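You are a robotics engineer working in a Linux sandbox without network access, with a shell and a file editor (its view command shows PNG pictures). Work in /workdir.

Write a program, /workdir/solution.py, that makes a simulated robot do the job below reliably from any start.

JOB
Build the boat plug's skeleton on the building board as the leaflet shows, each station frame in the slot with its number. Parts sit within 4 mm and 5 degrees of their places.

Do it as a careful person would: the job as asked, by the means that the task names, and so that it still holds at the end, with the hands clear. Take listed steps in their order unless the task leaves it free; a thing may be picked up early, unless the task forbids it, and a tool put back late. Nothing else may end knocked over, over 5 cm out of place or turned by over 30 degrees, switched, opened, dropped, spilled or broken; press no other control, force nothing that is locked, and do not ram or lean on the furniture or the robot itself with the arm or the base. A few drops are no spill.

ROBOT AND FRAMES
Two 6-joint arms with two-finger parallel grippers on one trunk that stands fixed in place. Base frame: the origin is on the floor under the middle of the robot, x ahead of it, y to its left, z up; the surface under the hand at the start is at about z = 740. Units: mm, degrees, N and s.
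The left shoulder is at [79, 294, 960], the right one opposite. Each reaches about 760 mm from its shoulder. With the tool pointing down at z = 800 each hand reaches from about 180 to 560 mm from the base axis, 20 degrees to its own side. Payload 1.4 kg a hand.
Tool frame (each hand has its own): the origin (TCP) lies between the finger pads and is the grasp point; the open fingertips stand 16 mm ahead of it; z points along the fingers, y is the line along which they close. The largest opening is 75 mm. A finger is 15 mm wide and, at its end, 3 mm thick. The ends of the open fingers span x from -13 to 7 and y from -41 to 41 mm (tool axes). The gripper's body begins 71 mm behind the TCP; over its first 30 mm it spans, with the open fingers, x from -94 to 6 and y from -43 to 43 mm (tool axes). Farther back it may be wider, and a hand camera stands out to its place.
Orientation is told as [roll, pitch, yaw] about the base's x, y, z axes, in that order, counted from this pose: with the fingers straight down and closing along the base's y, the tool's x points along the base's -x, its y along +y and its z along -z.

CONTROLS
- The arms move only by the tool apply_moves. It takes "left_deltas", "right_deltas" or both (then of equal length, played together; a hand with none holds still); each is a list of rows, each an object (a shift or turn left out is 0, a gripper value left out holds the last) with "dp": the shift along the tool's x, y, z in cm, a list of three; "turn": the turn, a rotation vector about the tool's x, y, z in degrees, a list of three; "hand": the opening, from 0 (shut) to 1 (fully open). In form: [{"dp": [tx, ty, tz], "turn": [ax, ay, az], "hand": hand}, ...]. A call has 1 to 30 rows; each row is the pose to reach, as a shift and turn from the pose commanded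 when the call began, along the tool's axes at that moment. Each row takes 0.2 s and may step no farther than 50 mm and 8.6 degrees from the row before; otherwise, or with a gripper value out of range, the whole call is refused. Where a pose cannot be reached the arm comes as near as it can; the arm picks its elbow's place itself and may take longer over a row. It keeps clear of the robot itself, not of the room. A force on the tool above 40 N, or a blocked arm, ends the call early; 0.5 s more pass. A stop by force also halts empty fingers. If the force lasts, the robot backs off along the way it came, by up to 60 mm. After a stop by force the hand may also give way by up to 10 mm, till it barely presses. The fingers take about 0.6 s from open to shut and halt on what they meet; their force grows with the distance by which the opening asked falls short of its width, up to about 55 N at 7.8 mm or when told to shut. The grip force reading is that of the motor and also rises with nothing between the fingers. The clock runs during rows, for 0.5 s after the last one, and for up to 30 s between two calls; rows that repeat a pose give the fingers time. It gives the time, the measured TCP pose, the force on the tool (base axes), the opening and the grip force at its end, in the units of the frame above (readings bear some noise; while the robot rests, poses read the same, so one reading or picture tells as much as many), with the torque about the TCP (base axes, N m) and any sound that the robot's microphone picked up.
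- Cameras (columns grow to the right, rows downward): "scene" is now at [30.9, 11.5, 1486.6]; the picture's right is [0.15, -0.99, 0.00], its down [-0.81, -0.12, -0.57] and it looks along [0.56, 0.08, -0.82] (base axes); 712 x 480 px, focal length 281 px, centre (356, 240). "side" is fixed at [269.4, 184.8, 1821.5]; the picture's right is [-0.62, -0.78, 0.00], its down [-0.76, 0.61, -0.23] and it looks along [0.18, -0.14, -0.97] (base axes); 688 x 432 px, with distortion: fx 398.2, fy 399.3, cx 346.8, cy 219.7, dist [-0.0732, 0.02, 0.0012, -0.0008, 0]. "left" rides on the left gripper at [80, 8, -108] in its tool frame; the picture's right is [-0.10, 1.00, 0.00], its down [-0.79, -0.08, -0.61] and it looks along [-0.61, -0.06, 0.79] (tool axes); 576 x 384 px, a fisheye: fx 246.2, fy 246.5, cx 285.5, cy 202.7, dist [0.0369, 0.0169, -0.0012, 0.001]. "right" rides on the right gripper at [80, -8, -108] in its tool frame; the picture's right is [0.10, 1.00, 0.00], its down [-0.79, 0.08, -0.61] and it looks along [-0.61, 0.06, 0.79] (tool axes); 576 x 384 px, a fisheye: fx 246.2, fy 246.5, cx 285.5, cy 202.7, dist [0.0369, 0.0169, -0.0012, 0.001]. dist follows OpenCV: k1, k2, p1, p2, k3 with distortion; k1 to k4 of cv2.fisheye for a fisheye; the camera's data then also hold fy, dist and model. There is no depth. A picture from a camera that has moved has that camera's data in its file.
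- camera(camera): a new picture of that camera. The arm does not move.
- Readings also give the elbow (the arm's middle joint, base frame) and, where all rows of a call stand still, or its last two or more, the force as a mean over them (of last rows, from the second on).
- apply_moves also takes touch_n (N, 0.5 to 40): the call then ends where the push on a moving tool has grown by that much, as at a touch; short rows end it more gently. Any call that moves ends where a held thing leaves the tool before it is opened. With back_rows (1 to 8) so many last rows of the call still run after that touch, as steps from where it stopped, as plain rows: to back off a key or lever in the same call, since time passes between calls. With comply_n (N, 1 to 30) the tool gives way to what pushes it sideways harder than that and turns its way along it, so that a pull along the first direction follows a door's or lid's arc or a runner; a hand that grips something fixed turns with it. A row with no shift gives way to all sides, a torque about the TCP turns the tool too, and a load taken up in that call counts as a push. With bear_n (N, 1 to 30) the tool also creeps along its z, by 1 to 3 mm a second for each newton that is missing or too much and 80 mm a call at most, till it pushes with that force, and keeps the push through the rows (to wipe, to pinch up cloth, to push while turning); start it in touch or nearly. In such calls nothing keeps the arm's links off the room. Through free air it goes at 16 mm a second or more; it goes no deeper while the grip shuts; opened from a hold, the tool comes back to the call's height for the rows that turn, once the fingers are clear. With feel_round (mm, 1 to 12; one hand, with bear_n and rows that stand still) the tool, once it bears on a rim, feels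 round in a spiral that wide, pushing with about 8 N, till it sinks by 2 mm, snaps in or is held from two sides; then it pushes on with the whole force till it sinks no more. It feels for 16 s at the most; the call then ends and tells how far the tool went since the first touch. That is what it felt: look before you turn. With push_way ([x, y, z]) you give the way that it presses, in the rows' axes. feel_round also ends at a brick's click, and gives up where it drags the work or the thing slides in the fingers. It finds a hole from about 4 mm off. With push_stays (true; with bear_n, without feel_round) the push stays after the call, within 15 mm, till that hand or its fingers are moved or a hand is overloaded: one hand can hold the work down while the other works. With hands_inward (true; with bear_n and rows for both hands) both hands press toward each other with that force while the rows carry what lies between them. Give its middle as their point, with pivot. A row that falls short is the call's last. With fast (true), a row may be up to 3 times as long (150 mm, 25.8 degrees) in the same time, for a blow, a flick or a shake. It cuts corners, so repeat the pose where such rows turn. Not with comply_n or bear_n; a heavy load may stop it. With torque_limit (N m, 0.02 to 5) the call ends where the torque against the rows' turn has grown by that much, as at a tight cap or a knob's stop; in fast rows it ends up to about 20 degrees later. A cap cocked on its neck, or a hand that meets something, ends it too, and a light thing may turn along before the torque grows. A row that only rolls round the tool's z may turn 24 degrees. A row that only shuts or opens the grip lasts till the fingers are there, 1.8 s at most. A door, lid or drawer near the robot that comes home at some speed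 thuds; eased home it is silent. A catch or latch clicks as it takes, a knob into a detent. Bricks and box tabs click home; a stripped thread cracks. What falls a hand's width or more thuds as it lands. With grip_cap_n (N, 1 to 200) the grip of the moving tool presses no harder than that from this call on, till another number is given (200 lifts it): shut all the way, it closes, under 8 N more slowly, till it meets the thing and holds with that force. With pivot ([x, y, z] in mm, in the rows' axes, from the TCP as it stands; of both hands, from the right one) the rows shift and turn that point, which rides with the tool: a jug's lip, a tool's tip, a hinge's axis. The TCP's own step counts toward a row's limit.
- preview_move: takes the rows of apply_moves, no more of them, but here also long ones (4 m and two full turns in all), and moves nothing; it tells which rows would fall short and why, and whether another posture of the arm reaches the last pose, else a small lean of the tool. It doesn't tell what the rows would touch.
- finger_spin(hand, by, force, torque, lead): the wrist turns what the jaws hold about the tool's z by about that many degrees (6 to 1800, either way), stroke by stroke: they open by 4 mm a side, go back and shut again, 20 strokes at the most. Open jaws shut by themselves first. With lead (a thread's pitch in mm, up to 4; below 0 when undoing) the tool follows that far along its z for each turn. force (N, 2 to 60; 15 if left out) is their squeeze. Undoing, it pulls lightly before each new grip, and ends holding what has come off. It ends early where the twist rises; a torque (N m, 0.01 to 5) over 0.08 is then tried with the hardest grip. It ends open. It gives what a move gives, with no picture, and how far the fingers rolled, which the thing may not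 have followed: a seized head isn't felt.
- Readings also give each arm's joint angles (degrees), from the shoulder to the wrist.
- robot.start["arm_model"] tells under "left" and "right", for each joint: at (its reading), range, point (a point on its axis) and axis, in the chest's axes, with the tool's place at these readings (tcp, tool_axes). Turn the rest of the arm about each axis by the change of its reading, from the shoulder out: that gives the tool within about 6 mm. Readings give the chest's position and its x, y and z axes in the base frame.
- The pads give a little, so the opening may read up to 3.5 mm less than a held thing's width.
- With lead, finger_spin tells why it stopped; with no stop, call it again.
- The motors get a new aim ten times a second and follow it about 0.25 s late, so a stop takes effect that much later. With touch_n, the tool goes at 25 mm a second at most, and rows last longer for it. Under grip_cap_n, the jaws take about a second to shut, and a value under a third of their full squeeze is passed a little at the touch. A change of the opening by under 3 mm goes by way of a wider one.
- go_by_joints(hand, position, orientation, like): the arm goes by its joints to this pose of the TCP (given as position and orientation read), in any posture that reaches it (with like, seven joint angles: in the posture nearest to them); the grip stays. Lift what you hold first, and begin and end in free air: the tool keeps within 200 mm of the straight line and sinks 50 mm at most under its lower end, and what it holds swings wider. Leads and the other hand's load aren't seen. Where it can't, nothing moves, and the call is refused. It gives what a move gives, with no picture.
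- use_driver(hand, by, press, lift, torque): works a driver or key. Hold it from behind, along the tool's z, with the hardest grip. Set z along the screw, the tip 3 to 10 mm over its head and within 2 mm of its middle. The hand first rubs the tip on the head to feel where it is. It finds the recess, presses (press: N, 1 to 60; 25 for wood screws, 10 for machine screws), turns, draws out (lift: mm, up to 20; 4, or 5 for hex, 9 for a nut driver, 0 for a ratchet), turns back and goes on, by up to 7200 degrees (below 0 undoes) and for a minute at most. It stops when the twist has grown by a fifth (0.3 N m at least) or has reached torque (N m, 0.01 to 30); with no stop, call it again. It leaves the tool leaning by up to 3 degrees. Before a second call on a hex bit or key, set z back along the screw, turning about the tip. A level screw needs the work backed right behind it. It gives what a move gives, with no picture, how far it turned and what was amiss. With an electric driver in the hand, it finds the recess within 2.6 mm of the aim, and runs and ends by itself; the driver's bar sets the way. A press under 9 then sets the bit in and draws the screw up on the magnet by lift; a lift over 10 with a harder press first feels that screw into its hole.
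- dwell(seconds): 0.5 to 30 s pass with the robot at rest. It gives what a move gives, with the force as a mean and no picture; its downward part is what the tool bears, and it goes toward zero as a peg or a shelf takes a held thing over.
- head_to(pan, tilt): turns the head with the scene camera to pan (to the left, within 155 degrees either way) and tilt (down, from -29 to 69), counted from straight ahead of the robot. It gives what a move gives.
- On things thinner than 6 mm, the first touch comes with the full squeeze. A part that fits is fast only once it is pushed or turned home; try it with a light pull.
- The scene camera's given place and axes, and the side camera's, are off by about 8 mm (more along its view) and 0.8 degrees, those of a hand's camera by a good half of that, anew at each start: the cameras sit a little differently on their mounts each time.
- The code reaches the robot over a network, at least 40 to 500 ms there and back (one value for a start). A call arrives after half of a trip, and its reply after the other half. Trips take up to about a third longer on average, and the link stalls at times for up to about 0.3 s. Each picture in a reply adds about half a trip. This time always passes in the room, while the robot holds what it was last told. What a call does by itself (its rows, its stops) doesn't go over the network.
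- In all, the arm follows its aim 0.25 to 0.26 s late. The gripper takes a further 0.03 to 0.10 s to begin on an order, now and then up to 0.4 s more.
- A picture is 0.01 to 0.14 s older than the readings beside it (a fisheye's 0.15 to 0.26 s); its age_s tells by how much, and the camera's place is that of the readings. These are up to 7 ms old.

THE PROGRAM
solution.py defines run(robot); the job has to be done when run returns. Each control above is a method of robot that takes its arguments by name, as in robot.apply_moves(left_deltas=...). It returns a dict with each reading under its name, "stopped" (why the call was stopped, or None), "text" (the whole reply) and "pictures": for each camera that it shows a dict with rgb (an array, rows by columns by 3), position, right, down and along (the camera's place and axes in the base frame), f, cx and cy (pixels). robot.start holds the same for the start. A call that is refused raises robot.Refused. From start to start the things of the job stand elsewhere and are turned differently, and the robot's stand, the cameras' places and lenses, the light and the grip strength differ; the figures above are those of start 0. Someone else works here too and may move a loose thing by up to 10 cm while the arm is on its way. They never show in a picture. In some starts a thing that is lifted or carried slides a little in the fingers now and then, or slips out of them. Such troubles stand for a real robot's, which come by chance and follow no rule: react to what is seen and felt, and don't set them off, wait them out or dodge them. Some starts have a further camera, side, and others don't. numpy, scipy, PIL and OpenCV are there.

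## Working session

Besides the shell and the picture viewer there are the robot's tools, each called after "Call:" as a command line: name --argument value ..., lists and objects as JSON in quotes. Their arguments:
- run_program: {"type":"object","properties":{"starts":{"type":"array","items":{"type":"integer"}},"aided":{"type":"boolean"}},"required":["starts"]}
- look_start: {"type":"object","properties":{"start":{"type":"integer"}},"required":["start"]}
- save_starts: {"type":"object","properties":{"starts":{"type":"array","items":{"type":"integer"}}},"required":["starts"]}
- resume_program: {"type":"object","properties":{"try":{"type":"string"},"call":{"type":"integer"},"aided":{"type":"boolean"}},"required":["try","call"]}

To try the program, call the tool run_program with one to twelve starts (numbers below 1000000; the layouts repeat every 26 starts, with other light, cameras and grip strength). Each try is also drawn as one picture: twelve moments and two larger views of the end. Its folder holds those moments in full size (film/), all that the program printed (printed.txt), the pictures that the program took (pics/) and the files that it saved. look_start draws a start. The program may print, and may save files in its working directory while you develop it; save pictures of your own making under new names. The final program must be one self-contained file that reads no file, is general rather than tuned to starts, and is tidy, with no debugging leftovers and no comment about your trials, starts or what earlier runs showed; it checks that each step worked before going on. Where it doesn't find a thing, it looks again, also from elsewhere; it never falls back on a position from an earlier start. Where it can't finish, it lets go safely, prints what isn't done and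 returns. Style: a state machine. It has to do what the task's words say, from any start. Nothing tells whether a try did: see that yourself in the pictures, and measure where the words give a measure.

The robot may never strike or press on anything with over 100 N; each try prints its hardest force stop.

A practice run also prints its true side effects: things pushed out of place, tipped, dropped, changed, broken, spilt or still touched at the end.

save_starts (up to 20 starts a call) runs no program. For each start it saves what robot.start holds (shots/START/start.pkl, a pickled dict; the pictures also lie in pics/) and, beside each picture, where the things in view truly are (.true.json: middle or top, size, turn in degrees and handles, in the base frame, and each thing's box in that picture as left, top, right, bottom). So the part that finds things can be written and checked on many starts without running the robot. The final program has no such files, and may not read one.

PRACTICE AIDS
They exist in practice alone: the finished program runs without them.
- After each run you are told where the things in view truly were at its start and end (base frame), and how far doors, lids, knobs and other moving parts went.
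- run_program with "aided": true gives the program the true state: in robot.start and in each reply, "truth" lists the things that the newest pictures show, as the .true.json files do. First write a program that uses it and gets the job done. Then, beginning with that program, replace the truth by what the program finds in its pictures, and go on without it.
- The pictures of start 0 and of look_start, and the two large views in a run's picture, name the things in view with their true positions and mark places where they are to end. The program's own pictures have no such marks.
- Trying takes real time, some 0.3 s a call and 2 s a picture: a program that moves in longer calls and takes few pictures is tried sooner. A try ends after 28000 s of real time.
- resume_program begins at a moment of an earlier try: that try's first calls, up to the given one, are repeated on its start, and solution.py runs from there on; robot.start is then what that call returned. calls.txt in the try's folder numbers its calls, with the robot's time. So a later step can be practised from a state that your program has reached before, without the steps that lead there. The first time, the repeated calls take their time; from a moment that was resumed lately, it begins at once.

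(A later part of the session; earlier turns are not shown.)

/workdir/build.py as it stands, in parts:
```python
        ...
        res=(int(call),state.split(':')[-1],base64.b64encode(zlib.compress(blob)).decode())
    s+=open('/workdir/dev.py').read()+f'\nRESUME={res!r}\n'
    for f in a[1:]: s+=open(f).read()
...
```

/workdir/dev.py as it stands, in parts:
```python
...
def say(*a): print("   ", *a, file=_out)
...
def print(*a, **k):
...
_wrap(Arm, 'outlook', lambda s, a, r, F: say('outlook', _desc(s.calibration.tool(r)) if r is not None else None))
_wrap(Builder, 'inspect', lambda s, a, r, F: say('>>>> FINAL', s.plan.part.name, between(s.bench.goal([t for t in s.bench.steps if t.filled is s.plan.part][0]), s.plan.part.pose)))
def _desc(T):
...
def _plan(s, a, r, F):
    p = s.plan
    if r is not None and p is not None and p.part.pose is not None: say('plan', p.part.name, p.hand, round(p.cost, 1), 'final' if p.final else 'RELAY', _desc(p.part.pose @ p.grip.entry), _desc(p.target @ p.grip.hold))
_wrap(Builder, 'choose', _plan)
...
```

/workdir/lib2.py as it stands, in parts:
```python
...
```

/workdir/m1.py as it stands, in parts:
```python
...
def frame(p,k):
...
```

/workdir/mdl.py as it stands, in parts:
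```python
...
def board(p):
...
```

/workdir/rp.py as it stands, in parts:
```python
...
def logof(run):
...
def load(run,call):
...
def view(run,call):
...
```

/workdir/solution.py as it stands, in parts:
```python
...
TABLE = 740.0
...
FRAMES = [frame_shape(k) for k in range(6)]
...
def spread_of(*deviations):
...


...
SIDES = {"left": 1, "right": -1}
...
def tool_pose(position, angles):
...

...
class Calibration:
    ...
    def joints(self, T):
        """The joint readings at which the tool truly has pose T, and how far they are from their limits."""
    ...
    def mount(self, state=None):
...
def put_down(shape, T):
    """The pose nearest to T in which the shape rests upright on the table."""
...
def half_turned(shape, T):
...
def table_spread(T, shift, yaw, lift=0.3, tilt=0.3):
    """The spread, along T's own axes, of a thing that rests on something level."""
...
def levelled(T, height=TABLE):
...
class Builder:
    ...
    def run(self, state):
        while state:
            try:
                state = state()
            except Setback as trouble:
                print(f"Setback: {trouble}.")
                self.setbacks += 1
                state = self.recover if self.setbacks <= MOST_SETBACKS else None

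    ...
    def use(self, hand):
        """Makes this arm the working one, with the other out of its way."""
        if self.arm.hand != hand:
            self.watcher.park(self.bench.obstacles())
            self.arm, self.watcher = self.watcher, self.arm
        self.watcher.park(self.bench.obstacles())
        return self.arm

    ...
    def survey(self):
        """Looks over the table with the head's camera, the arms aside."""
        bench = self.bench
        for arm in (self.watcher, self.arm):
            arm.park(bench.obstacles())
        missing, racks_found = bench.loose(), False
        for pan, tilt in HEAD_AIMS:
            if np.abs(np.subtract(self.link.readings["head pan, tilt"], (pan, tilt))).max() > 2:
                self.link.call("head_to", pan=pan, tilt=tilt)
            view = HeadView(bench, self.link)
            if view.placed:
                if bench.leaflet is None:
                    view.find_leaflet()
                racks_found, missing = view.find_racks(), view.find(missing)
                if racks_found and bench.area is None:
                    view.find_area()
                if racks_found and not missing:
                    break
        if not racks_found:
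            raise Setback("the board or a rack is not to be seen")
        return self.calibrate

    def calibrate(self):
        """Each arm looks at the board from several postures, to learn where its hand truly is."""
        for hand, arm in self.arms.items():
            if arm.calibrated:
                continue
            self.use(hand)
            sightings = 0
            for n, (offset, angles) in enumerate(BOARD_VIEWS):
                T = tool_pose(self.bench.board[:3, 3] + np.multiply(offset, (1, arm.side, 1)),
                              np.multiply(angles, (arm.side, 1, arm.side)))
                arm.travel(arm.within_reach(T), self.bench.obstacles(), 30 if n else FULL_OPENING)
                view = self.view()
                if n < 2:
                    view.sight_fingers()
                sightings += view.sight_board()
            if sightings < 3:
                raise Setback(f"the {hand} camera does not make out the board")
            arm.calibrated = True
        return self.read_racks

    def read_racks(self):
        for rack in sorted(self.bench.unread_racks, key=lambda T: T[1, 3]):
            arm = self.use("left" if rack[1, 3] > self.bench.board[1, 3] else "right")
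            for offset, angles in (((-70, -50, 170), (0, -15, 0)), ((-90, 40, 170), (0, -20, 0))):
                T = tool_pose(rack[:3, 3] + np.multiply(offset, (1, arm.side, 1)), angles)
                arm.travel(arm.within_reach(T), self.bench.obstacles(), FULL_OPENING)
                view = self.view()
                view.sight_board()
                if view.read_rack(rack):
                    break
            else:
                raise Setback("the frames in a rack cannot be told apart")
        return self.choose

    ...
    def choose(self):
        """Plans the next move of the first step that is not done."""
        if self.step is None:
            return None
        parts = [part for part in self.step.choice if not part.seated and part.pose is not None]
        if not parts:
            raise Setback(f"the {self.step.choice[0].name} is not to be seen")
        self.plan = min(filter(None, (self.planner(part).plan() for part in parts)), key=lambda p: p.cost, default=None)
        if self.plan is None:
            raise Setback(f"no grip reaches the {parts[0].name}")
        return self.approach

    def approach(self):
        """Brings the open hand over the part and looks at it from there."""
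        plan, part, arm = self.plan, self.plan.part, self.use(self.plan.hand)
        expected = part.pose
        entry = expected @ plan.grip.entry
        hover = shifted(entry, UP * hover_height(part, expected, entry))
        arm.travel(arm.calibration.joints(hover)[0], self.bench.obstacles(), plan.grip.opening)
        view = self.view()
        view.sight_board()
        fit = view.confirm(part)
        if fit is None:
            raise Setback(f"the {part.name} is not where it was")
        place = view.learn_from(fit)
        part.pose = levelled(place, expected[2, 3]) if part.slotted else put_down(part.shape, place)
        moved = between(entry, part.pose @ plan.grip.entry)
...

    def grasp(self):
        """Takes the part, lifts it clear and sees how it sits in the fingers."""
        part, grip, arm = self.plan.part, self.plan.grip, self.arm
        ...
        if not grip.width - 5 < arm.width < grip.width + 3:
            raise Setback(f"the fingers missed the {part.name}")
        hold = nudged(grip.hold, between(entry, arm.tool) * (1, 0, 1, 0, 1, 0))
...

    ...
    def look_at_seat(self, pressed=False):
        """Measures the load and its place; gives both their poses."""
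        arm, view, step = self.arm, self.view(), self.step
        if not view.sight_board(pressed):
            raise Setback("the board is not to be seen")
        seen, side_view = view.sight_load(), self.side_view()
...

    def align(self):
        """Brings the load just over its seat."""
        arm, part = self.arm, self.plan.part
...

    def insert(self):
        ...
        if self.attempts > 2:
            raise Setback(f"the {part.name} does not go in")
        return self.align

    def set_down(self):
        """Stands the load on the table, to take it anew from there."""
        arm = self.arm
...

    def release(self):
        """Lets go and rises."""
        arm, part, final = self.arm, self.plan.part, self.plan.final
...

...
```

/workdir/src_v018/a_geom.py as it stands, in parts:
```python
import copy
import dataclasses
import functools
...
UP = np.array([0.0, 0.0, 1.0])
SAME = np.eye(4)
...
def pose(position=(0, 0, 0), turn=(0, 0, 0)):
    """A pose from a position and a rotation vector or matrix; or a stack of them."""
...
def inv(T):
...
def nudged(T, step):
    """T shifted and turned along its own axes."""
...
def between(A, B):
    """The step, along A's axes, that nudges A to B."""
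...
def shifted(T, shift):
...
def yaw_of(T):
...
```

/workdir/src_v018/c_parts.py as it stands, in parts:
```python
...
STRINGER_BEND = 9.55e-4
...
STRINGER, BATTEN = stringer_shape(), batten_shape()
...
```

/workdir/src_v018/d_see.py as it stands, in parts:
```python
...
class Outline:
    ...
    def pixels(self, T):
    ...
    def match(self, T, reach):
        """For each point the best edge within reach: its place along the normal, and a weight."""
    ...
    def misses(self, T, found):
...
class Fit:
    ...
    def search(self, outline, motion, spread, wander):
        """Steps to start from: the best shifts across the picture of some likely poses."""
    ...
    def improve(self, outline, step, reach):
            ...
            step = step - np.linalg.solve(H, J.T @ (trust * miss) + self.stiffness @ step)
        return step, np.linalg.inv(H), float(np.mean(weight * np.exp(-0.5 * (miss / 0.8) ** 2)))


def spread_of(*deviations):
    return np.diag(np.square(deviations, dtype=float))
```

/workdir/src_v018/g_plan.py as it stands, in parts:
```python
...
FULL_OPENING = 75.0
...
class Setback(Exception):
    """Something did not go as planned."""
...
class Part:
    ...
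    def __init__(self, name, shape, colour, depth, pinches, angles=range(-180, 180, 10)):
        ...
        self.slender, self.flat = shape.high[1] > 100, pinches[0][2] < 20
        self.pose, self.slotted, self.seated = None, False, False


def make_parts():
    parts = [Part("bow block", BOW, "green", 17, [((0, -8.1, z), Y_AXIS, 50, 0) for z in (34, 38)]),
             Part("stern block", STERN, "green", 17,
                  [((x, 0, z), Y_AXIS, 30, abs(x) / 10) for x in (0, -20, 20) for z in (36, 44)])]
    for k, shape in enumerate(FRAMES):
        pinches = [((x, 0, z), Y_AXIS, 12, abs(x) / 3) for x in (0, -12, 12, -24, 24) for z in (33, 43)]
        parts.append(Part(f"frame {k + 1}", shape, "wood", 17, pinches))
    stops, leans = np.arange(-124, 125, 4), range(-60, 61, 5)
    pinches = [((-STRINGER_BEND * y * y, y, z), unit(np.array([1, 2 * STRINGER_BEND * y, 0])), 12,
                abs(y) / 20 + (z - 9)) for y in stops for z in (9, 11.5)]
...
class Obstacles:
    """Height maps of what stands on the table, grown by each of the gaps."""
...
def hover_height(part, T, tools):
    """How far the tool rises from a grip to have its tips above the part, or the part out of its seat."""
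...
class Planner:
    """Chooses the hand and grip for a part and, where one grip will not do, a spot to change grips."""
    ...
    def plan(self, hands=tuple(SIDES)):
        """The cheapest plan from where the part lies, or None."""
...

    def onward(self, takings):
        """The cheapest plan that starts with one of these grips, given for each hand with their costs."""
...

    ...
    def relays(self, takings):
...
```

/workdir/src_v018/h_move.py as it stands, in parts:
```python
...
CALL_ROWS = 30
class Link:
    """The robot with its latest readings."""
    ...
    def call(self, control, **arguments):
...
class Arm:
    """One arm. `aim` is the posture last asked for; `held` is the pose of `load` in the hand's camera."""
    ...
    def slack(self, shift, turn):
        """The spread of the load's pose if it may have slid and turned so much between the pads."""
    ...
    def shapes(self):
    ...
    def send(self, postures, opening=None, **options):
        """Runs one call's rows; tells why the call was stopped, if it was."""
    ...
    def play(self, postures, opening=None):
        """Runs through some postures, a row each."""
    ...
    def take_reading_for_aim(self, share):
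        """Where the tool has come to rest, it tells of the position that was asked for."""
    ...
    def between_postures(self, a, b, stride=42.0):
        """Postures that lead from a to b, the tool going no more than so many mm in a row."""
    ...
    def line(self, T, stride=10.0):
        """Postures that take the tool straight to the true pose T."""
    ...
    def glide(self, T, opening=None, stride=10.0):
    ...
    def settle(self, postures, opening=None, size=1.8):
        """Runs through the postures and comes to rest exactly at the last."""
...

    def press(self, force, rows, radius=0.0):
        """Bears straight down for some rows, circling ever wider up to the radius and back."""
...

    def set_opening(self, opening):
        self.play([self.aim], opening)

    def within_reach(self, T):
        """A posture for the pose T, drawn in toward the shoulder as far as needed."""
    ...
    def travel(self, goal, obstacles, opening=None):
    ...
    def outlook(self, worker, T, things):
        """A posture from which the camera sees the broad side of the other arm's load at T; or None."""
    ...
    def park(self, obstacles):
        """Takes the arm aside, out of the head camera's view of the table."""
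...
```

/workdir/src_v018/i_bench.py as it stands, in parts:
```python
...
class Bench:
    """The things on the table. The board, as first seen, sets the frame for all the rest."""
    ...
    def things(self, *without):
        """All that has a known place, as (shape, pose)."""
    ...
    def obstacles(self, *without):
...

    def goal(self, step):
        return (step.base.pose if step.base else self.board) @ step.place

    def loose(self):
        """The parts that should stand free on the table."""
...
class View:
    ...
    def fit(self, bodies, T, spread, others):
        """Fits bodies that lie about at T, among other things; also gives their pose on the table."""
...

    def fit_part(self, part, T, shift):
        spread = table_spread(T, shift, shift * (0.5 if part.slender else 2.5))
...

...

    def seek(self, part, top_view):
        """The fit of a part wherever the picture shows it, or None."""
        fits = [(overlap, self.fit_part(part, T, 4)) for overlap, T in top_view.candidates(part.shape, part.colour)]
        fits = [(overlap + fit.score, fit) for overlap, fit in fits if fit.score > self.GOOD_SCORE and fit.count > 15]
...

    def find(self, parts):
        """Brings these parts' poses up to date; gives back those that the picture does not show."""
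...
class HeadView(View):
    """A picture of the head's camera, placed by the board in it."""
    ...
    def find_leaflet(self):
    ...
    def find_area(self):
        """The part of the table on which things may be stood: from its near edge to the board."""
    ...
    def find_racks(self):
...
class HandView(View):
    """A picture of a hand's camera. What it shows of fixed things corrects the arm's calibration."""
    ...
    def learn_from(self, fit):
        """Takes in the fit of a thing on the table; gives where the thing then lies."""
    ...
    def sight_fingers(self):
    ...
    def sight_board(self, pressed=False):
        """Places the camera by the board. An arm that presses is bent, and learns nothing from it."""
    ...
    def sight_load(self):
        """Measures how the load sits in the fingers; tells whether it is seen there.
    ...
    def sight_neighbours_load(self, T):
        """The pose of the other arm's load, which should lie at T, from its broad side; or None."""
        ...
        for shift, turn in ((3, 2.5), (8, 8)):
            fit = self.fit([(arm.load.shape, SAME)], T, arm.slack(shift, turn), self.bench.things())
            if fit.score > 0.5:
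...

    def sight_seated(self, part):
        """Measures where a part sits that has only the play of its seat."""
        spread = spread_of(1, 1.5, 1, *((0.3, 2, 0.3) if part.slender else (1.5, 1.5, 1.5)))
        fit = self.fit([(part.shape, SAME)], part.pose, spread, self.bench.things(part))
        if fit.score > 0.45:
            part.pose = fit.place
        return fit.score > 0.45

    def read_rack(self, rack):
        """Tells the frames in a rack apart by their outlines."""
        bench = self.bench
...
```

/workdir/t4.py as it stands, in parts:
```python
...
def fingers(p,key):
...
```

View /workdir/v/a.png

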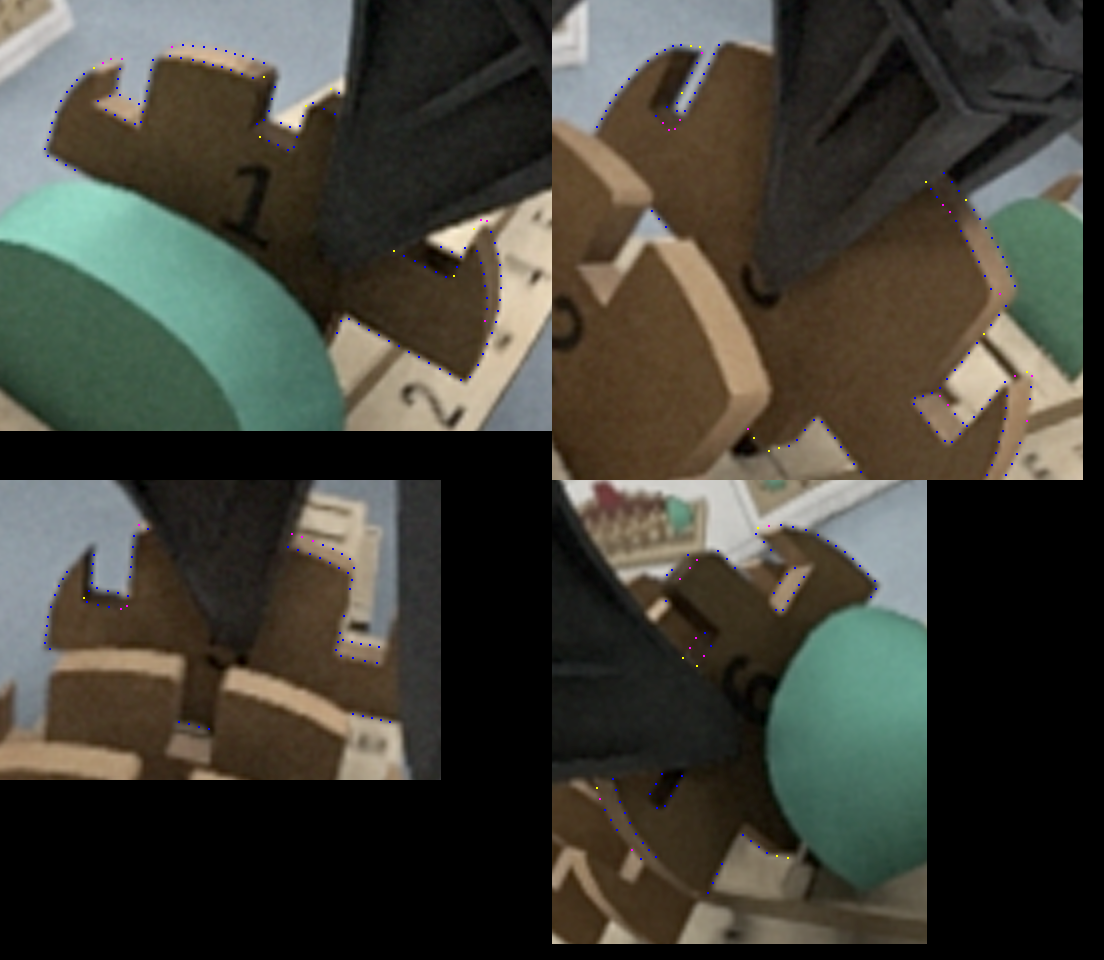

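```bash
cd /workdir; python3 - <<'E'
p='/workdir/src/d_see.py'; s=open(p).read()
s=s.replace('''        return step, np.linalg.inv(H), float(np.mean(weight * np.exp(-0.5 * (miss / 0.8) ** 2)))
''','''        return step, np.linalg.inv(H), float(np.mean(weight * np.exp(-0.5 * (miss / 0.8) ** 2)))

    def backing(self, way):
        """The share found of the edges that would tell of a step this way; 1 if there are none."""
        here = self.outline.pixels(self.pose)
        found, weight = self.outline.match(self.pose, 1.5)
        agreed = weight * np.exp(-0.5 * self.outline.misses(self.pose, found) ** 2)
        telling = ((self.outline.pixels(nudged(self.pose, way)) - here) * self.outline.normals).sum(1) ** 2
        return (telling @ agreed + 0.03) / (telling.sum() + 0.03)
''')
open(p,'w').write(s)
E
cat > t16.py <<'E'
exec(open('rp.py').read())
import re
def slide(part,s):
    k=STRINGER_BEND*(part.shape is STRINGER)
    return np.array([-k*s*s,s,0,0,0,math.degrees(2*k*s)])
for run in ['018_start6','018_start8','018_start2','018_start11','018_start12']:
    d,_=logof(run); n=0
    for l in open(d+'/dev.txt'):
        m=re.search(r'p(\d+) (confirm (stringer|keel)|side .*TRUTH (curved|keel b))',l)
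        if not m: continue
        if m[2][0]=='s':
            n+=1
            if n%3!=1: continue
        b,v=view(run,int(m[1])); v.sight_board(); part=b.plan.part; out=[]
        T0=part.pose if m[2][0]=='c' else b.arm.load_pose
        for s in (0,6,15,-15,40,-40):
            T=nudged(T0,slide(part,s))
            f=v.fit_part(part,T,3) if m[2][0]=='c' else v.fit([(part.shape,SAME)],T,b.arm.slack(3,2.5),b.bench.things())
            way=slide(part,1)*(0,1,1,1,1,1)
            tell=(((f.outline.pixels(nudged(f.pose,way))-f.outline.pixels(f.pose))*f.outline.normals).sum(1)**2).sum()
            out.append(f'{f.score:.2f},{f.backing(way):.2f},{tell:.1f},{between(T0,f.place)[1]:.0f}')
        print(run[4:],m[1],m[2][0],part.name[:4],' | '.join(out))
E
python3 t16.py
```

```text
start6 283 c stri 0.96,0.98,33.9,-0 | 0.96,0.98,34.0,-0 | 0.88,0.42,36.1,5 | 0.84,0.05,25.1,-15 | 0.74,0.03,47.5,37 | 0.83,0.03,19.0,-38
start6 294 s stri 0.73,0.97,13.3,1 | 0.73,0.95,13.2,1 | 0.67,0.01,13.1,15 | 0.65,0.01,13.5,-15 | 0.60,0.00,12.3,40 | 0.57,0.00,13.0,-40
start6 314 c stri 0.93,0.11,3.5,-6 | 0.92,0.12,3.9,0 | 0.90,0.11,4.4,11 | 0.93,0.12,2.6,-17 | 0.89,0.02,5.9,34 | 0.94,0.06,1.9,-42
start6 326 s stri 0.52,0.09,2.2,-1 | 0.51,0.01,2.3,6 | 0.46,0.05,2.3,17 | 0.56,0.01,2.3,-15 | 0.42,0.02,2.5,40 | 0.64,0.94,2.2,-46
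start6 336 s stri 0.54,0.01,2.2,-0 | 0.52,0.01,2.3,6 | 0.51,0.01,2.4,15 | 0.59,0.03,2.3,-15 | 0.47,0.13,2.5,37 | 0.67,0.89,2.1,-47
start6 346 s stri 0.56,0.01,2.3,0 | 0.55,0.01,2.3,6 | 0.50,0.02,2.4,15 | 0.60,0.01,2.2,-15 | 0.44,0.05,2.6,40 | 0.63,0.02,2.4,-40
start8 257 c stri 0.96,0.99,0.2,1 | 0.96,0.92,0.2,5 | 0.94,0.74,0.1,15 | 0.95,0.51,0.3,-15 | 0.84,0.05,53.6,38 | 0.93,0.39,0.4,-39
start8 268 s stri 0.75,0.82,6.0,-0 | 0.75,0.79,6.0,-0 | 0.71,0.18,6.0,15 | 0.72,0.01,6.1,-15 | 0.60,0.02,5.8,40 | 0.69,0.01,3.9,-40
start8 285 c stri 0.96,0.97,4.5,0 | 0.96,0.98,4.6,1 | 0.91,0.03,5.2,12 | 0.88,0.03,3.7,-16 | 0.90,0.01,7.1,38 | 0.85,0.04,2.3,-41
start8 300 s stri 0.93,0.99,1.5,-1 | 0.92,0.72,1.3,2 | 0.90,0.03,1.9,15 | 0.92,0.86,1.1,-7 | 0.94,0.51,1.0,42 | 0.89,0.42,1.4,-40
start8 313 c keel 0.85,0.75,69.3,0 | 0.85,0.75,66.0,0 | 0.65,0.18,85.7,17 | 0.72,0.22,53.9,-14 | 0.63,0.15,50.0,42 | 0.68,0.19,34.6,-40
start8 330 s keel 0.83,0.81,20.6,-0 | 0.80,0.63,20.3,2 | 0.63,0.20,23.3,9 | 0.70,0.17,23.7,-6 | 0.50,0.42,23.5,40 | 0.49,0.37,21.3,-38
start2 252 c stri 0.92,0.95,0.3,-0 | 0.89,0.83,0.2,5 | 0.87,0.56,0.2,14 | 0.88,0.57,0.4,-14 | 0.75,0.06,69.9,36 | 0.88,0.38,0.4,-39
start2 263 s stri 0.80,0.99,2.2,1 | 0.80,0.86,2.1,1 | 0.75,0.02,7.1,15 | 0.75,0.04,2.6,-15 | 0.68,0.04,7.9,39 | 0.68,0.04,8.1,-40
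start2 283 c stri 0.96,0.98,3.9,-1 | 0.96,0.97,4.0,-0 | 0.90,0.02,4.7,13 | 0.94,0.95,3.8,-2 | 0.90,0.04,6.4,39 | 0.84,0.04,2.0,-41
start2 294 s stri 0.62,0.40,2.8,-1 | 0.61,0.19,2.7,7 | 0.60,0.19,2.6,16 | 0.59,0.02,2.7,-15 | 0.57,0.02,1.4,40 | 0.60,0.01,3.6,-40
start2 314 c keel 0.80,0.59,46.1,0 | 0.81,0.59,48.8,0 | 0.72,0.50,41.7,17 | 0.68,0.23,81.4,-15 | 0.74,0.20,10.9,40 | 0.65,0.07,58.6,-39
start2 332 c keel 0.75,0.73,18.6,2 | 0.76,0.72,18.2,2 | 0.74,0.63,17.5,3 | 0.68,0.14,12.2,-13 | 0.60,0.16,47.9,42 | 0.63,0.56,6.8,-38
start2 344 s keel 0.74,0.86,11.8,-1 | 0.73,0.84,11.2,-0 | 0.70,0.77,11.7,0 | 0.73,0.77,12.9,-1 | 0.40,0.03,9.4,34 | 0.47,0.14,12.4,-37
start11 279 c stri 0.92,0.94,0.4,-0 | 0.91,0.95,0.3,3 | 0.87,0.50,0.2,15 | 0.88,0.53,0.4,-14 | 0.78,0.14,60.9,34 | 0.90,0.41,0.4,-38
start11 290 s stri 0.65,0.99,5.0,-0 | 0.64,0.93,5.0,-0 | 0.59,0.11,4.8,14 | 0.62,0.01,5.1,-15 | 0.54,0.01,4.7,40 | 0.59,0.01,2.1,-40
start11 307 c stri 0.95,0.95,4.1,-0 | 0.95,0.94,4.0,0 | 0.94,0.90,4.0,1 | 0.92,0.24,4.6,-10 | 0.82,0.04,2.0,41 | 0.90,0.05,7.8,-40
start11 322 s stri 0.91,0.96,1.6,1 | 0.91,0.97,1.3,3 | 0.89,0.03,1.6,15 | 0.89,0.06,1.3,-15 | 0.88,0.04,1.6,40 | 0.87,0.36,1.5,-40
start11 338 c keel 0.87,0.91,17.6,-0 | 0.87,0.91,17.6,0 | 0.83,0.02,8.0,16 | 0.76,0.19,30.5,-8 | 0.84,0.01,6.3,38 | 0.64,0.27,50.1,-40
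start11 353 s keel 0.64,0.70,32.7,-1 | 0.64,0.71,31.0,-0 | 0.43,0.24,29.6,13 | 0.63,0.69,32.7,-1 | 0.34,0.26,27.4,39 | 0.35,0.33,26.7,-41
start11 363 s keel 0.73,0.77,29.7,-1 | 0.74,0.76,26.6,-1 | 0.50,0.34,25.8,15 | 0.49,0.30,32.2,-16 | 0.42,0.24,26.4,37 | 0.45,0.32,21.7,-40
start12 286 c stri 0.97,0.99,38.5,0 | 0.97,1.00,38.4,0 | 0.85,0.22,33.0,9 | 0.86,0.49,47.2,-8 | 0.82,0.00,16.3,39 | 0.83,0.54,0.1,-39
start12 297 s stri 0.76,0.99,11.1,-1 | 0.76,0.98,11.2,-1 | 0.68,0.01,11.1,15 | 0.69,0.01,11.1,-15 | 0.60,0.00,9.6,40 | 0.63,0.06,11.0,-40
start12 314 c stri 0.97,0.97,3.5,0 | 0.97,0.97,2.9,1 | 0.90,0.04,2.4,15 | 0.92,0.02,4.2,-14 | 0.85,0.05,1.8,40 | 0.91,0.01,5.7,-37
start12 329 s stri 0.77,1.00,0.9,1 | 0.78,0.92,1.3,3 | 0.74,0.03,1.6,15 | 0.73,0.06,1.3,-15 | 0.71,0.03,1.3,40 | 0.71,0.04,0.8,-40
start12 345 c keel 0.89,0.98,40.8,-0 | 0.88,0.97,40.7,0 | 0.75,0.04,34.7,10 | 0.77,0.51,45.5,-7 | 0.69,0.05,19.0,38 | 0.67,0.24,4.4,-41
start12 359 s keel 0.71,0.73,27.9,1 | 0.71,0.73,28.2,1 | 0.63,0.43,25.5,4 | 0.68,0.64,28.9,-2 | 0.47,0.43,21.0,40 | 0.49,0.41,24.0,-37
```

```bash
cd /workdir; python3 - <<'E'
p='/workdir/src/g_plan.py'; s=open(p).read()
s=s.replace('''        self.pose, self.slotted, self.seated = None, False, False

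''','''        self.pose, self.slotted, self.seated = None, False, False

    def slide(self, distance):
        """The step by which a slender part slides along its own length."""
        bend = STRINGER_BEND * (self.shape is STRINGER)
        return np.array([-bend * distance ** 2, distance, 0, 0, 0, math.degrees(2 * bend * distance)])

    def distrust(self, grip):
        """Makes the grips like this one dearer."""
        self.grips.cost += 3 * (np.abs(self.grips.hold - grip.hold) < pose((10, 10, 10), np.full((3, 3), 0.2))).all((1, 2))

''')
s=s.replace("(np.abs(self.grips.hold - grip.hold) < pose((10, 10, 10), np.full((3, 3), 0.2))).all((1, 2))","(np.abs(self.grips.hold - grip.hold) < (0.2, 0.2, 0.2, 10)).all((1, 2))")
s=s.replace('''    def onward(self, takings):''','''    def put_back(self, hand, grip):
        """The cheapest plan to stand the part, held by this grip, on the table; or None."""
        plans = self.relays({hand: (grip[None], np.zeros(1))})
        return min((p for p in plans if np.isfinite(p.cost)), key=lambda p: p.cost, default=None)

    def onward(self, takings):''')
s=s.replace('''    def goal(self''','''    def goal(self''')
open(p,'w').write(s)

p='/workdir/src/i_bench.py'; s=open(p).read()
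old=s[s.index("    def fit_part("):s.index("    def seek(")]
s=s.replace(old,'''    def fit_part(self, part, T, spread):
        """Fits one part. A slender one is slid along its length if its ends are not where they should be."""
        fits = []
        for distance in sorted(range(-104, 105, 8), key=abs):
            fit = self.fit([(part.shape, SAME)], nudged(T, part.slide(distance)), spread, self.bench.things(part))
            backing = fit.backing(part.slide(1)) if part.slender and fit.score > 0.35 else 0
            if not fits and not 0 < backing < 0.6:
                return fit
            fits.append((fit.score + 0.5 * backing - abs(distance) / 1000, fit))
        return max(fits, key=lambda f: f[0])[1]

    def fit_standing(self, part, T, shift):
        return self.fit_part(part, T, table_spread(T, shift, shift * (0.5 if part.slender else 2.5)))

    def confirm(self, part):
        """The fit of a part about where it was last seen, or None if it is not there."""
        poses = [part.pose] + ([] if part.shape in FRAMES else [half_turned(part.shape, part.pose)])
        fit = max((self.fit_standing(part, T, 3) for T in poses), key=lambda f: f.score * min(1, f.count / 25))
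        return fit if fit.score > self.GOOD_SCORE and fit.count > 15 else None

''')
s=s.replace("fits = [(overlap, self.fit_part(part, T, 4)) for","fits = [(overlap, self.fit_standing(part, T, 4)) for")
s=s.replace("fit = self.fit([(arm.load.shape, SAME)], T, arm.slack(shift, turn), self.bench.things())","fit = self.fit_part(arm.load, T, arm.slack(shift, turn))")
old=s[s.index("    def sight_seated("):s.index("    def read_rack(")]
s=s.replace(old,'''    def sight_seated(self, part):
        """Measures where a part sits that has only the play of its seat; tells whether it is seen there."""
        spread = spread_of(1, 1.5, 1, *((0.3, 2, 0.3) if part.slender else (1.5, 1.5, 1.5)))
        fit = self.fit([(part.shape, SAME)], part.pose, spread, self.bench.things(part))
        seen = fit.score > 0.45 and fit.count > 20
        if seen:
            part.pose = fit.place
        return seen

''')
open(p,'w').write(s)

p='/workdir/src/h_move.py'; s=open(p).read()
old=s[s.index("    def press("):s.index("    def set_opening(")]
s=s.replace(old,'''    def press(self, force, rows, radius=0.0, correction=SAME):
        """Bears straight down for some rows, after a level correction, circling out to the radius and in again."""
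        count, here = np.arange(rows), self.calibration.tool(self.aim)
        radii = radius * np.interp(count / rows, (0, 0.15, 0.45, 0.95), (0, 0.7, 1, 0))
        shifts = radii[:, None] * np.c_[np.cos(1.1 * count), np.sin(1.1 * count), np.zeros(rows)]
        postures = self.calibration.joints(shifted(correction @ here, shifts))[0]
        self.send(list(postures), bear_n=force, push_way=(-self.tool[2, :3]).tolist())
        self.take_reading_for_aim(1)

    def rise(self, height, opening=None):
        goal = self.within_reach(shifted(self.calibration.tool(self.aim), UP * height))
        self.play(self.between_postures(self.aim, goal, 12), opening)

''')
open(p,'w').write(s)
E
cat > src/j_build.py <<'E'
# ---------------------------------------------------------------------------
# The job, as a state machine: each state does one thing and gives back the next state
# ---------------------------------------------------------------------------

# Views of the left hand, as (offset from a thing, orientation); the right hand's are mirrored.
BOARD_VIEWS = (((-50, 110, 200), (0, -12, 0)), ((-40, 10, 150), (-12, -22, -45)),
               ((-20, 190, 150), (-22, -5, 35)), ((-90, 130, 140), (12, -30, -10)))
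RACK_VIEWS = (((-70, -50, 170), (0, -15, 0)), ((-90, 40, 170), (0, -20, 0)), ((-60, -110, 150), (0, -15, 30)))
TABLE_VIEWS = (((-30, 150, 220), (0, -25, 0)), ((-30, 400, 220), (0, -25, 15)),
               ((-200, 430, 210), (0, 5, 15)), ((-190, 130, 210), (0, 5, -25)))
HEAD_AIMS = ((0, 58), (25, 54), (-25, 54), (0, 47))
MOST_SETBACKS, MOST_ATTEMPTS = 20, 4


class Builder:
    """`arm` is the arm at work; `watcher` is the other one, parked or looking on."""

    def __init__(self, robot):
        self.link, self.bench = Link(robot), Bench()
        self.arms = {hand: Arm(self.link, hand) for hand in SIDES}
        self.arm, self.watcher = self.arms.values()
        self.plan, self.setbacks, self.attempts, self.searched = None, 0, 0, False

    def run(self, state):
        while state:
            try:
                state = state()
            except Setback as trouble:
                print(f"Setback: {trouble}.")
                self.setbacks += 1
                state = self.recover if self.setbacks <= MOST_SETBACKS + 3 else self.finish

    # Helpers of the states

    @property
    def step(self):
        return next((step for step in self.bench.steps if not step.filled), None)

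    def use(self, hand):
        """Makes this arm the working one, with the other out of its way."""
        if self.arm.hand != hand:
            self.watcher.park(self.bench.obstacles())
            self.arm, self.watcher = self.watcher, self.arm
        self.watcher.park(self.bench.obstacles())
        return self.arm

    def view(self):
        return HandView(self.bench, self.arm, self.watcher)

    def view_from(self, thing, offset, angles, opening=FULL_OPENING):
        arm = self.arm
        T = tool_pose(thing[:3, 3] + np.multiply(offset, (1, arm.side, 1)), np.multiply(angles, (arm.side, 1, arm.side)))
        arm.travel(arm.within_reach(T), self.bench.obstacles(), opening)
        return self.view()

    def side_view(self):
        """The watcher's view of the work, placed by the board; or None."""
        view = None if self.watcher.parked else HandView(self.bench, self.watcher, self.arm)
        return view if view and view.sight_board() else None

    def planner(self, part):
        calibrations = {hand: arm.calibration for hand, arm in self.arms.items()}
        return Planner(calibrations, part, self.bench.goal(self.step), self.bench.obstacles(part), self.bench.area)

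    def check_hold(self):
        if self.arm.width < self.plan.grip.width - 5:
            raise Setback(f"the {self.plan.part.name} has slipped out of the fingers")

    def look_at_seat(self, pressed=False):
        """Measures the load and its place; gives both their poses."""
        self.check_hold()
        arm, view, step = self.arm, self.view(), self.step
        if not view.sight_board(pressed):
            raise Setback("the board is not to be seen")
        seen, side_view = view.sight_load(), self.side_view()
        T = side_view and side_view.sight_neighbours_load(view.camera @ arm.held)
        if T is not None:
            arm.held = inv(view.camera) @ T
        elif not seen:
            raise Setback(f"the {arm.load.name} is not to be seen in the fingers")
        if step.base:
            (side_view or view).sight_seated(step.base)
        return view.camera @ arm.held, self.bench.goal(step)

    # Getting to know the table

    def begin(self):
        for arm in self.arms.values():
            arm.rise(max(0, TABLE + 220 - arm.tool[2, 3]))
        return self.survey

    def survey(self):
        """Looks over the table with the head's camera, the arms aside."""
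        bench = self.bench
        for arm in (self.watcher, self.arm):
            arm.park(bench.obstacles())
        if self.step is None or self.setbacks > MOST_SETBACKS:
            return self.finish
        missing, racks_found = bench.loose(), False
        for pan, tilt in HEAD_AIMS:
            if np.abs(np.subtract(self.link.readings["head pan, tilt"], (pan, tilt))).max() > 2:
                self.link.call("head_to", pan=pan, tilt=tilt)
            view = HeadView(bench, self.link)
            if view.placed:
                if bench.leaflet is None:
                    view.find_leaflet()
                racks_found, missing = view.find_racks(), view.find(missing)
                if racks_found and bench.area is None:
                    view.find_area()
                if racks_found and not missing:
                    break
        if not racks_found:
            raise Setback("the board or a rack is not to be seen")
        return self.calibrate

    def calibrate(self):
        """Each arm looks at the board from several postures, to learn where its hand truly is."""
        for arm in self.arms.values():
            if arm.calibrated:
                continue
            self.use(arm.hand)
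            sightings = 0
            for n, (offset, angles) in enumerate(BOARD_VIEWS):
                view = self.view_from(self.bench.board, offset, angles, 30 if n else FULL_OPENING)
                if n < 2:
                    view.sight_fingers()
                sightings += view.sight_board()
            if sightings < 3:
                raise Setback(f"the {arm.hand} camera does not make out the board")
            arm.calibrated = True
        return self.read_racks

    def read_racks(self):
        for rack in sorted(self.bench.unread_racks, key=lambda T: T[1, 3]):
            self.use("left" if rack[1, 3] > self.bench.board[1, 3] else "right")
            for offset, angles in RACK_VIEWS:
                view = self.view_from(rack, offset, angles)
                view.sight_board()
                if view.read_rack(rack):
                    break
            else:
                raise Setback("the frames in a rack cannot be told apart")
        return self.choose if self.searched else self.search

    def search(self):
        """Looks with the hands' cameras for the parts that the head's camera does not show."""
        for hand, (offset, angles) in itertools.product((self.arm.hand, self.watcher.hand), TABLE_VIEWS):
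            missing = [part for part in self.bench.loose() if part.pose is None]
            if missing:
                self.use(hand)
                view = self.view_from(self.bench.board, offset, angles)
                view.sight_board()
                view.find(missing)
        self.searched = True
        return self.choose

    # Moving a part

    def choose(self):
        """Plans the next move of the first step that is not done."""
        parts = [part for part in self.step.choice if not part.seated and part.pose is not None]
        if not parts:
            raise Setback(f"the {self.step.choice[0].name} is not to be seen")
        plan = min(filter(None, (self.planner(part).plan() for part in parts)), key=lambda p: p.cost, default=None)
        if plan is None:
            raise Setback(f"no grip reaches the {parts[0].name}")
        self.plan = plan
        return self.approach

    def approach(self):
        """Brings the open hand over the part and looks at it from there."""
        plan, part, arm = self.plan, self.plan.part, self.use(self.plan.hand)
        expected = part.pose
        entry = expected @ plan.grip.entry
        hover = shifted(entry, UP * hover_height(part, expected, entry))
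        arm.travel(arm.calibration.joints(hover)[0], self.bench.obstacles(), plan.grip.opening)
        view = self.view()
        view.sight_board()
        fit = view.confirm(part)
        if fit is None:
            part.pose, part.slotted = None, False
            raise Setback(f"the {part.name} is not where it was")
        place = view.learn_from(fit)
        part.pose = levelled(place, expected[2, 3]) if part.slotted else put_down(part.shape, place)
        moved = between(entry, part.pose @ plan.grip.entry)
        if np.linalg.norm(moved[:3]) > 10 or np.linalg.norm(moved[3:]) > (2 if part.slender else 8):
            self.attempts += 1
            if self.attempts > MOST_ATTEMPTS:
                raise Setback(f"the {part.name} seems to lie elsewhere at each look")
            return self.choose
        return self.grasp

    def grasp(self):
        """Takes the part, lifts it clear and sees how it sits in the fingers."""
        part, grip, arm = self.plan.part, self.plan.grip, self.arm
        entry = part.pose @ grip.entry
        rise = hover_height(part, part.pose, entry)
        arm.glide(shifted(entry, UP * (arm.tool[2, 3] - entry[2, 3])))
        arm.settle(arm.line(entry), size=1.4)
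        arm.set_opening(0)
        if not grip.width - 5 < arm.width < grip.width + 3:
            raise Setback(f"the fingers missed the {part.name}")
        hold = nudged(grip.hold, between(entry, arm.tool) * (1, 0, 1, 0, 1, 0))
        arm.load, arm.held = part, inv(hold @ arm.calibration.mount())
        arm.glide(shifted(arm.tool, UP * rise), stride=7)
        self.check_hold()
        part.pose, part.slotted = None, False
        self.view().sight_load()
        return self.carry

    def carry(self):
        plan, arm = self.plan, self.arm
        posture, margin = arm.calibration.joints(shifted(plan.target, UP * (plan.part.depth + 12)) @ arm.hold)
        if margin < 0:
            raise Setback(f"the {plan.part.name} cannot be carried there as it is held")
        arm.travel(posture, self.bench.obstacles())
        self.check_hold()
        self.attempts = 0
        return self.watch if plan.final else self.set_down

    def watch(self):
        """Brings the other hand's camera to where it sees a flat load from the side."""
        bench, part = self.bench, self.plan.part
        if part.flat:
            posture = self.watcher.outlook(self.arm, shifted(self.plan.target, UP * part.depth), bench.things())
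            if posture is not None:
                things = bench.things() + self.arm.shapes() + [(part.shape, self.arm.load_pose)]
                self.watcher.travel(posture, Obstacles(things), FULL_OPENING)
        return self.align

    def align(self):
        """Brings the load just over its seat."""
        arm, part = self.arm, self.plan.part
        _, goal = self.look_at_seat()
        arm.settle(arm.line(shifted(goal, UP * (part.depth + 3)) @ arm.hold))
        self.attempts += 1
        return self.insert

    def insert(self):
        """Bears the load down into its seat; where it sticks or sits off centre, circles about the right spot."""
        arm, part = self.arm, self.plan.part
        arm.press(4, *((28, 1.5 + self.attempts / 2) if self.attempts > 1 else (11 + part.depth // 4, 0)))
        for nudges in range(4):
            T, goal = self.look_at_seat(pressed=True)
            heights = (carry(inv(goal) @ T, part.foot) - part.foot)[:, 2]
            off = np.linalg.norm((T - goal)[:2, 3])
            if heights.mean() < 2 and heights.max() < 3 and off < 1.3 + 0.4 * nudges + 1.2 * (not part.slender):
                return self.release
            if nudges == 3 or (nudges and heights.mean() > part.depth - 5):
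                break
            turn = pose((*goal[:2, 3], 0), (0, 0, yaw_of(goal @ inv(T))))
            arm.press(4 + nudges, 22, 3 if heights.mean() > 3 else 1.5, turn @ pose((*-T[:2, 3], 0)))
        if self.attempts == MOST_ATTEMPTS:
            raise Setback(f"the {part.name} does not go in")
        arm.settle(arm.line(shifted(arm.tool, UP * (part.depth + 14 - heights.min())), 6))
        return self.align

    def set_down(self):
        """Stands the load on the table, to take it anew from there."""
        arm = self.arm
        self.view().sight_load()
        arm.settle(arm.line(shifted(self.plan.target, UP * 3) @ arm.hold), size=1.4)
        arm.press(2, 6)
        return self.release

    def release(self):
        """Lets go and rises."""
        arm, part, final = self.arm, self.plan.part, self.plan.final
        tool = arm.tool
        part.pose = self.bench.goal(self.step) if final else put_down(part.shape, arm.load_pose)
        part.slotted, arm.load, self.attempts = final, None, 0
        arm.set_opening(min(self.plan.grip.width + 12, FULL_OPENING))
        arm.glide(shifted(tool, UP * hover_height(part, part.pose, tool)), stride=8)
        if final:
            return self.inspect
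        return self.survey if self.setbacks > MOST_SETBACKS else self.choose

    def inspect(self):
        """Measures the placed part from beside it."""
        arm, part, tool, view = self.arm, self.plan.part, self.arm.tool, self.side_view()
        aside = tool[:3, 1] * np.sign(tool[:3, 1] @ ((60, 300 * arm.side, 0) - tool[:3, 3]))
        shifts = [70 * aside + 25 * UP, 40 * aside + 40 * tool[:3, 0] + 60 * UP]
        while not (view and view.sight_seated(part)):
            if not shifts:
                raise Setback(f"the {part.name} is not to be seen in its place")
            self.use(arm.hand).travel(arm.within_reach(shifted(tool, shifts.pop(0))), self.bench.obstacles())
            view = self.view()
            view.sight_board()
        off = between(self.bench.board @ self.bench.place(self.step), part.pose)
        if np.linalg.norm(off[:3]) > 3.2 or np.linalg.norm(off[3:]) > 4:
            raise Setback(f"the {part.name} sits badly")
        part.seated, part.slotted, self.step.filled = True, False, part
        return self.survey

    # Setbacks, and the end

    def recover(self):
        """Gets the hands clear, the working one with its load if it still has one."""
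        arm, self.searched, self.attempts = self.arm, False, 0
        if self.plan:
            self.plan.part.distrust(self.plan.grip)
        if arm.load and arm.width < self.plan.grip.width - 5:
            arm.load = None
        if not self.watcher.parked:
            self.watcher.rise(30)
            self.watcher.park(self.bench.obstacles())
        if not arm.parked:
            if arm.load is None:
                arm.set_opening(min(arm.width + 14, FULL_OPENING))
            arm.rise(50)
        return self.put_back if arm.load else self.survey

    def put_back(self):
        """Finds free table for a load that did not get to its place."""
        arm, part = self.arm, self.arm.load
        part.pose, part.slotted = None, False
        plan = self.planner(part).put_back(arm.hand, dataclasses.replace(self.plan.grip, hold=arm.hold))
        if plan is None and not self.plan.final:
            raise Setback(f"there is no room to put the {part.name} down")
        self.plan = plan or self.plan
        return self.carry

    def finish(self):
        """Tells how the job stands. A load that the arm could not be rid of is lowered and let go."""
        if self.arm.load:
            with contextlib.suppress(Setback):
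                for _ in range(3):
                    self.arm.press(2, CALL_ROWS)
                self.arm.set_opening(min(self.arm.width + 12, FULL_OPENING))
                self.arm.rise(80)
        left = [step.choice[0].name for step in self.bench.steps if not step.filled]
        print(f"Not in place: {', '.join(left)}." if left else "The skeleton is built.")


def run(robot):
    builder = Builder(robot)
    builder.run(builder.begin)
E
python3 - <<'E'
p='/workdir/src/a_geom.py'; s=open(p).read()
s=s.replace("import copy\n","import contextlib\nimport copy\n"); open(p,'w').write(s)
p='/workdir/src/i_bench.py'; s=open(p).read()
s=s.replace('''    def goal(self, step):
''','''    def place(self, step):
        """A step's place in the board's frame."""
        base = next((other.place for other in self.steps if step.base in other.choice), SAME)
        return base @ step.place

    def goal(self, step):
        """Where a step's part has to go, given where its base truly sits."""
''')
open(p,'w').write(s)
p='/workdir/dev.py'; s=open(p).read()
s=s.replace("between(s.bench.goal([t for t in s.bench.steps if t.filled is s.plan.part][0]), s.plan.part.pose)","between(s.bench.board @ s.bench.place([t for t in s.bench.steps if t.filled is s.plan.part][0]), s.plan.part.pose)")
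s=s.replace("if r is not None and p is not None and p.part.pose is not None: say(","if r is not None and p is not None and p.part.pose is not None: say(")
open(p,'w').write(s)
E
echo "MOST_SETBACKS=4" > x3.py; python3 build.py dev x3.py; python3 -m pyflakes solution.py 2>/dev/null | head; cat > t17.py <<'E'
exec(open('rp.py').read())
b,v=view('018_start6',314); v.sight_board(); t=time.time(); f=v.confirm(b.plan.part); print(between(b.plan.part.pose,f.place),f.score,time.time()-t)
b,v=view('018_start6',326); v.sight_board(); t=time.time(); T=v.sight_neighbours_load(b.arm.load_pose); print(between(b.arm.load_pose,T),time.time()-t)
t=time.time(); p=b.planner(b.arm.load).put_back(b.arm.hand,dataclasses.replace(b.plan.grip,hold=b.arm.hold)); print(p and (p.cost,p.target[:3,3],yaw_of(p.target),p.grip.width),time.time()-t)
print(b.bench.place(b.bench.steps[-1])[:3,3],b.bench.place(b.bench.steps[0])[:3,3]); b.plan.part.distrust(b.plan.grip)
E
python3 t17.py
```

```text
2078 lines
[  0.69 -53.46   0.3   -0.26   0.09   0.33] 0.9652468238328464 1.1292014122009277
[ -2.19 -48.68   0.64  -0.32   0.05  -5.28] 1.4901957511901855
(np.float64(24.702082933221917), array([275.  ,  79.64, 740.  ]), -176.85345978307416, np.float64(12.0)) 0.9435129165649414
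[ 0.  -5.  98.5] [   0.  -185.    17.6]
```

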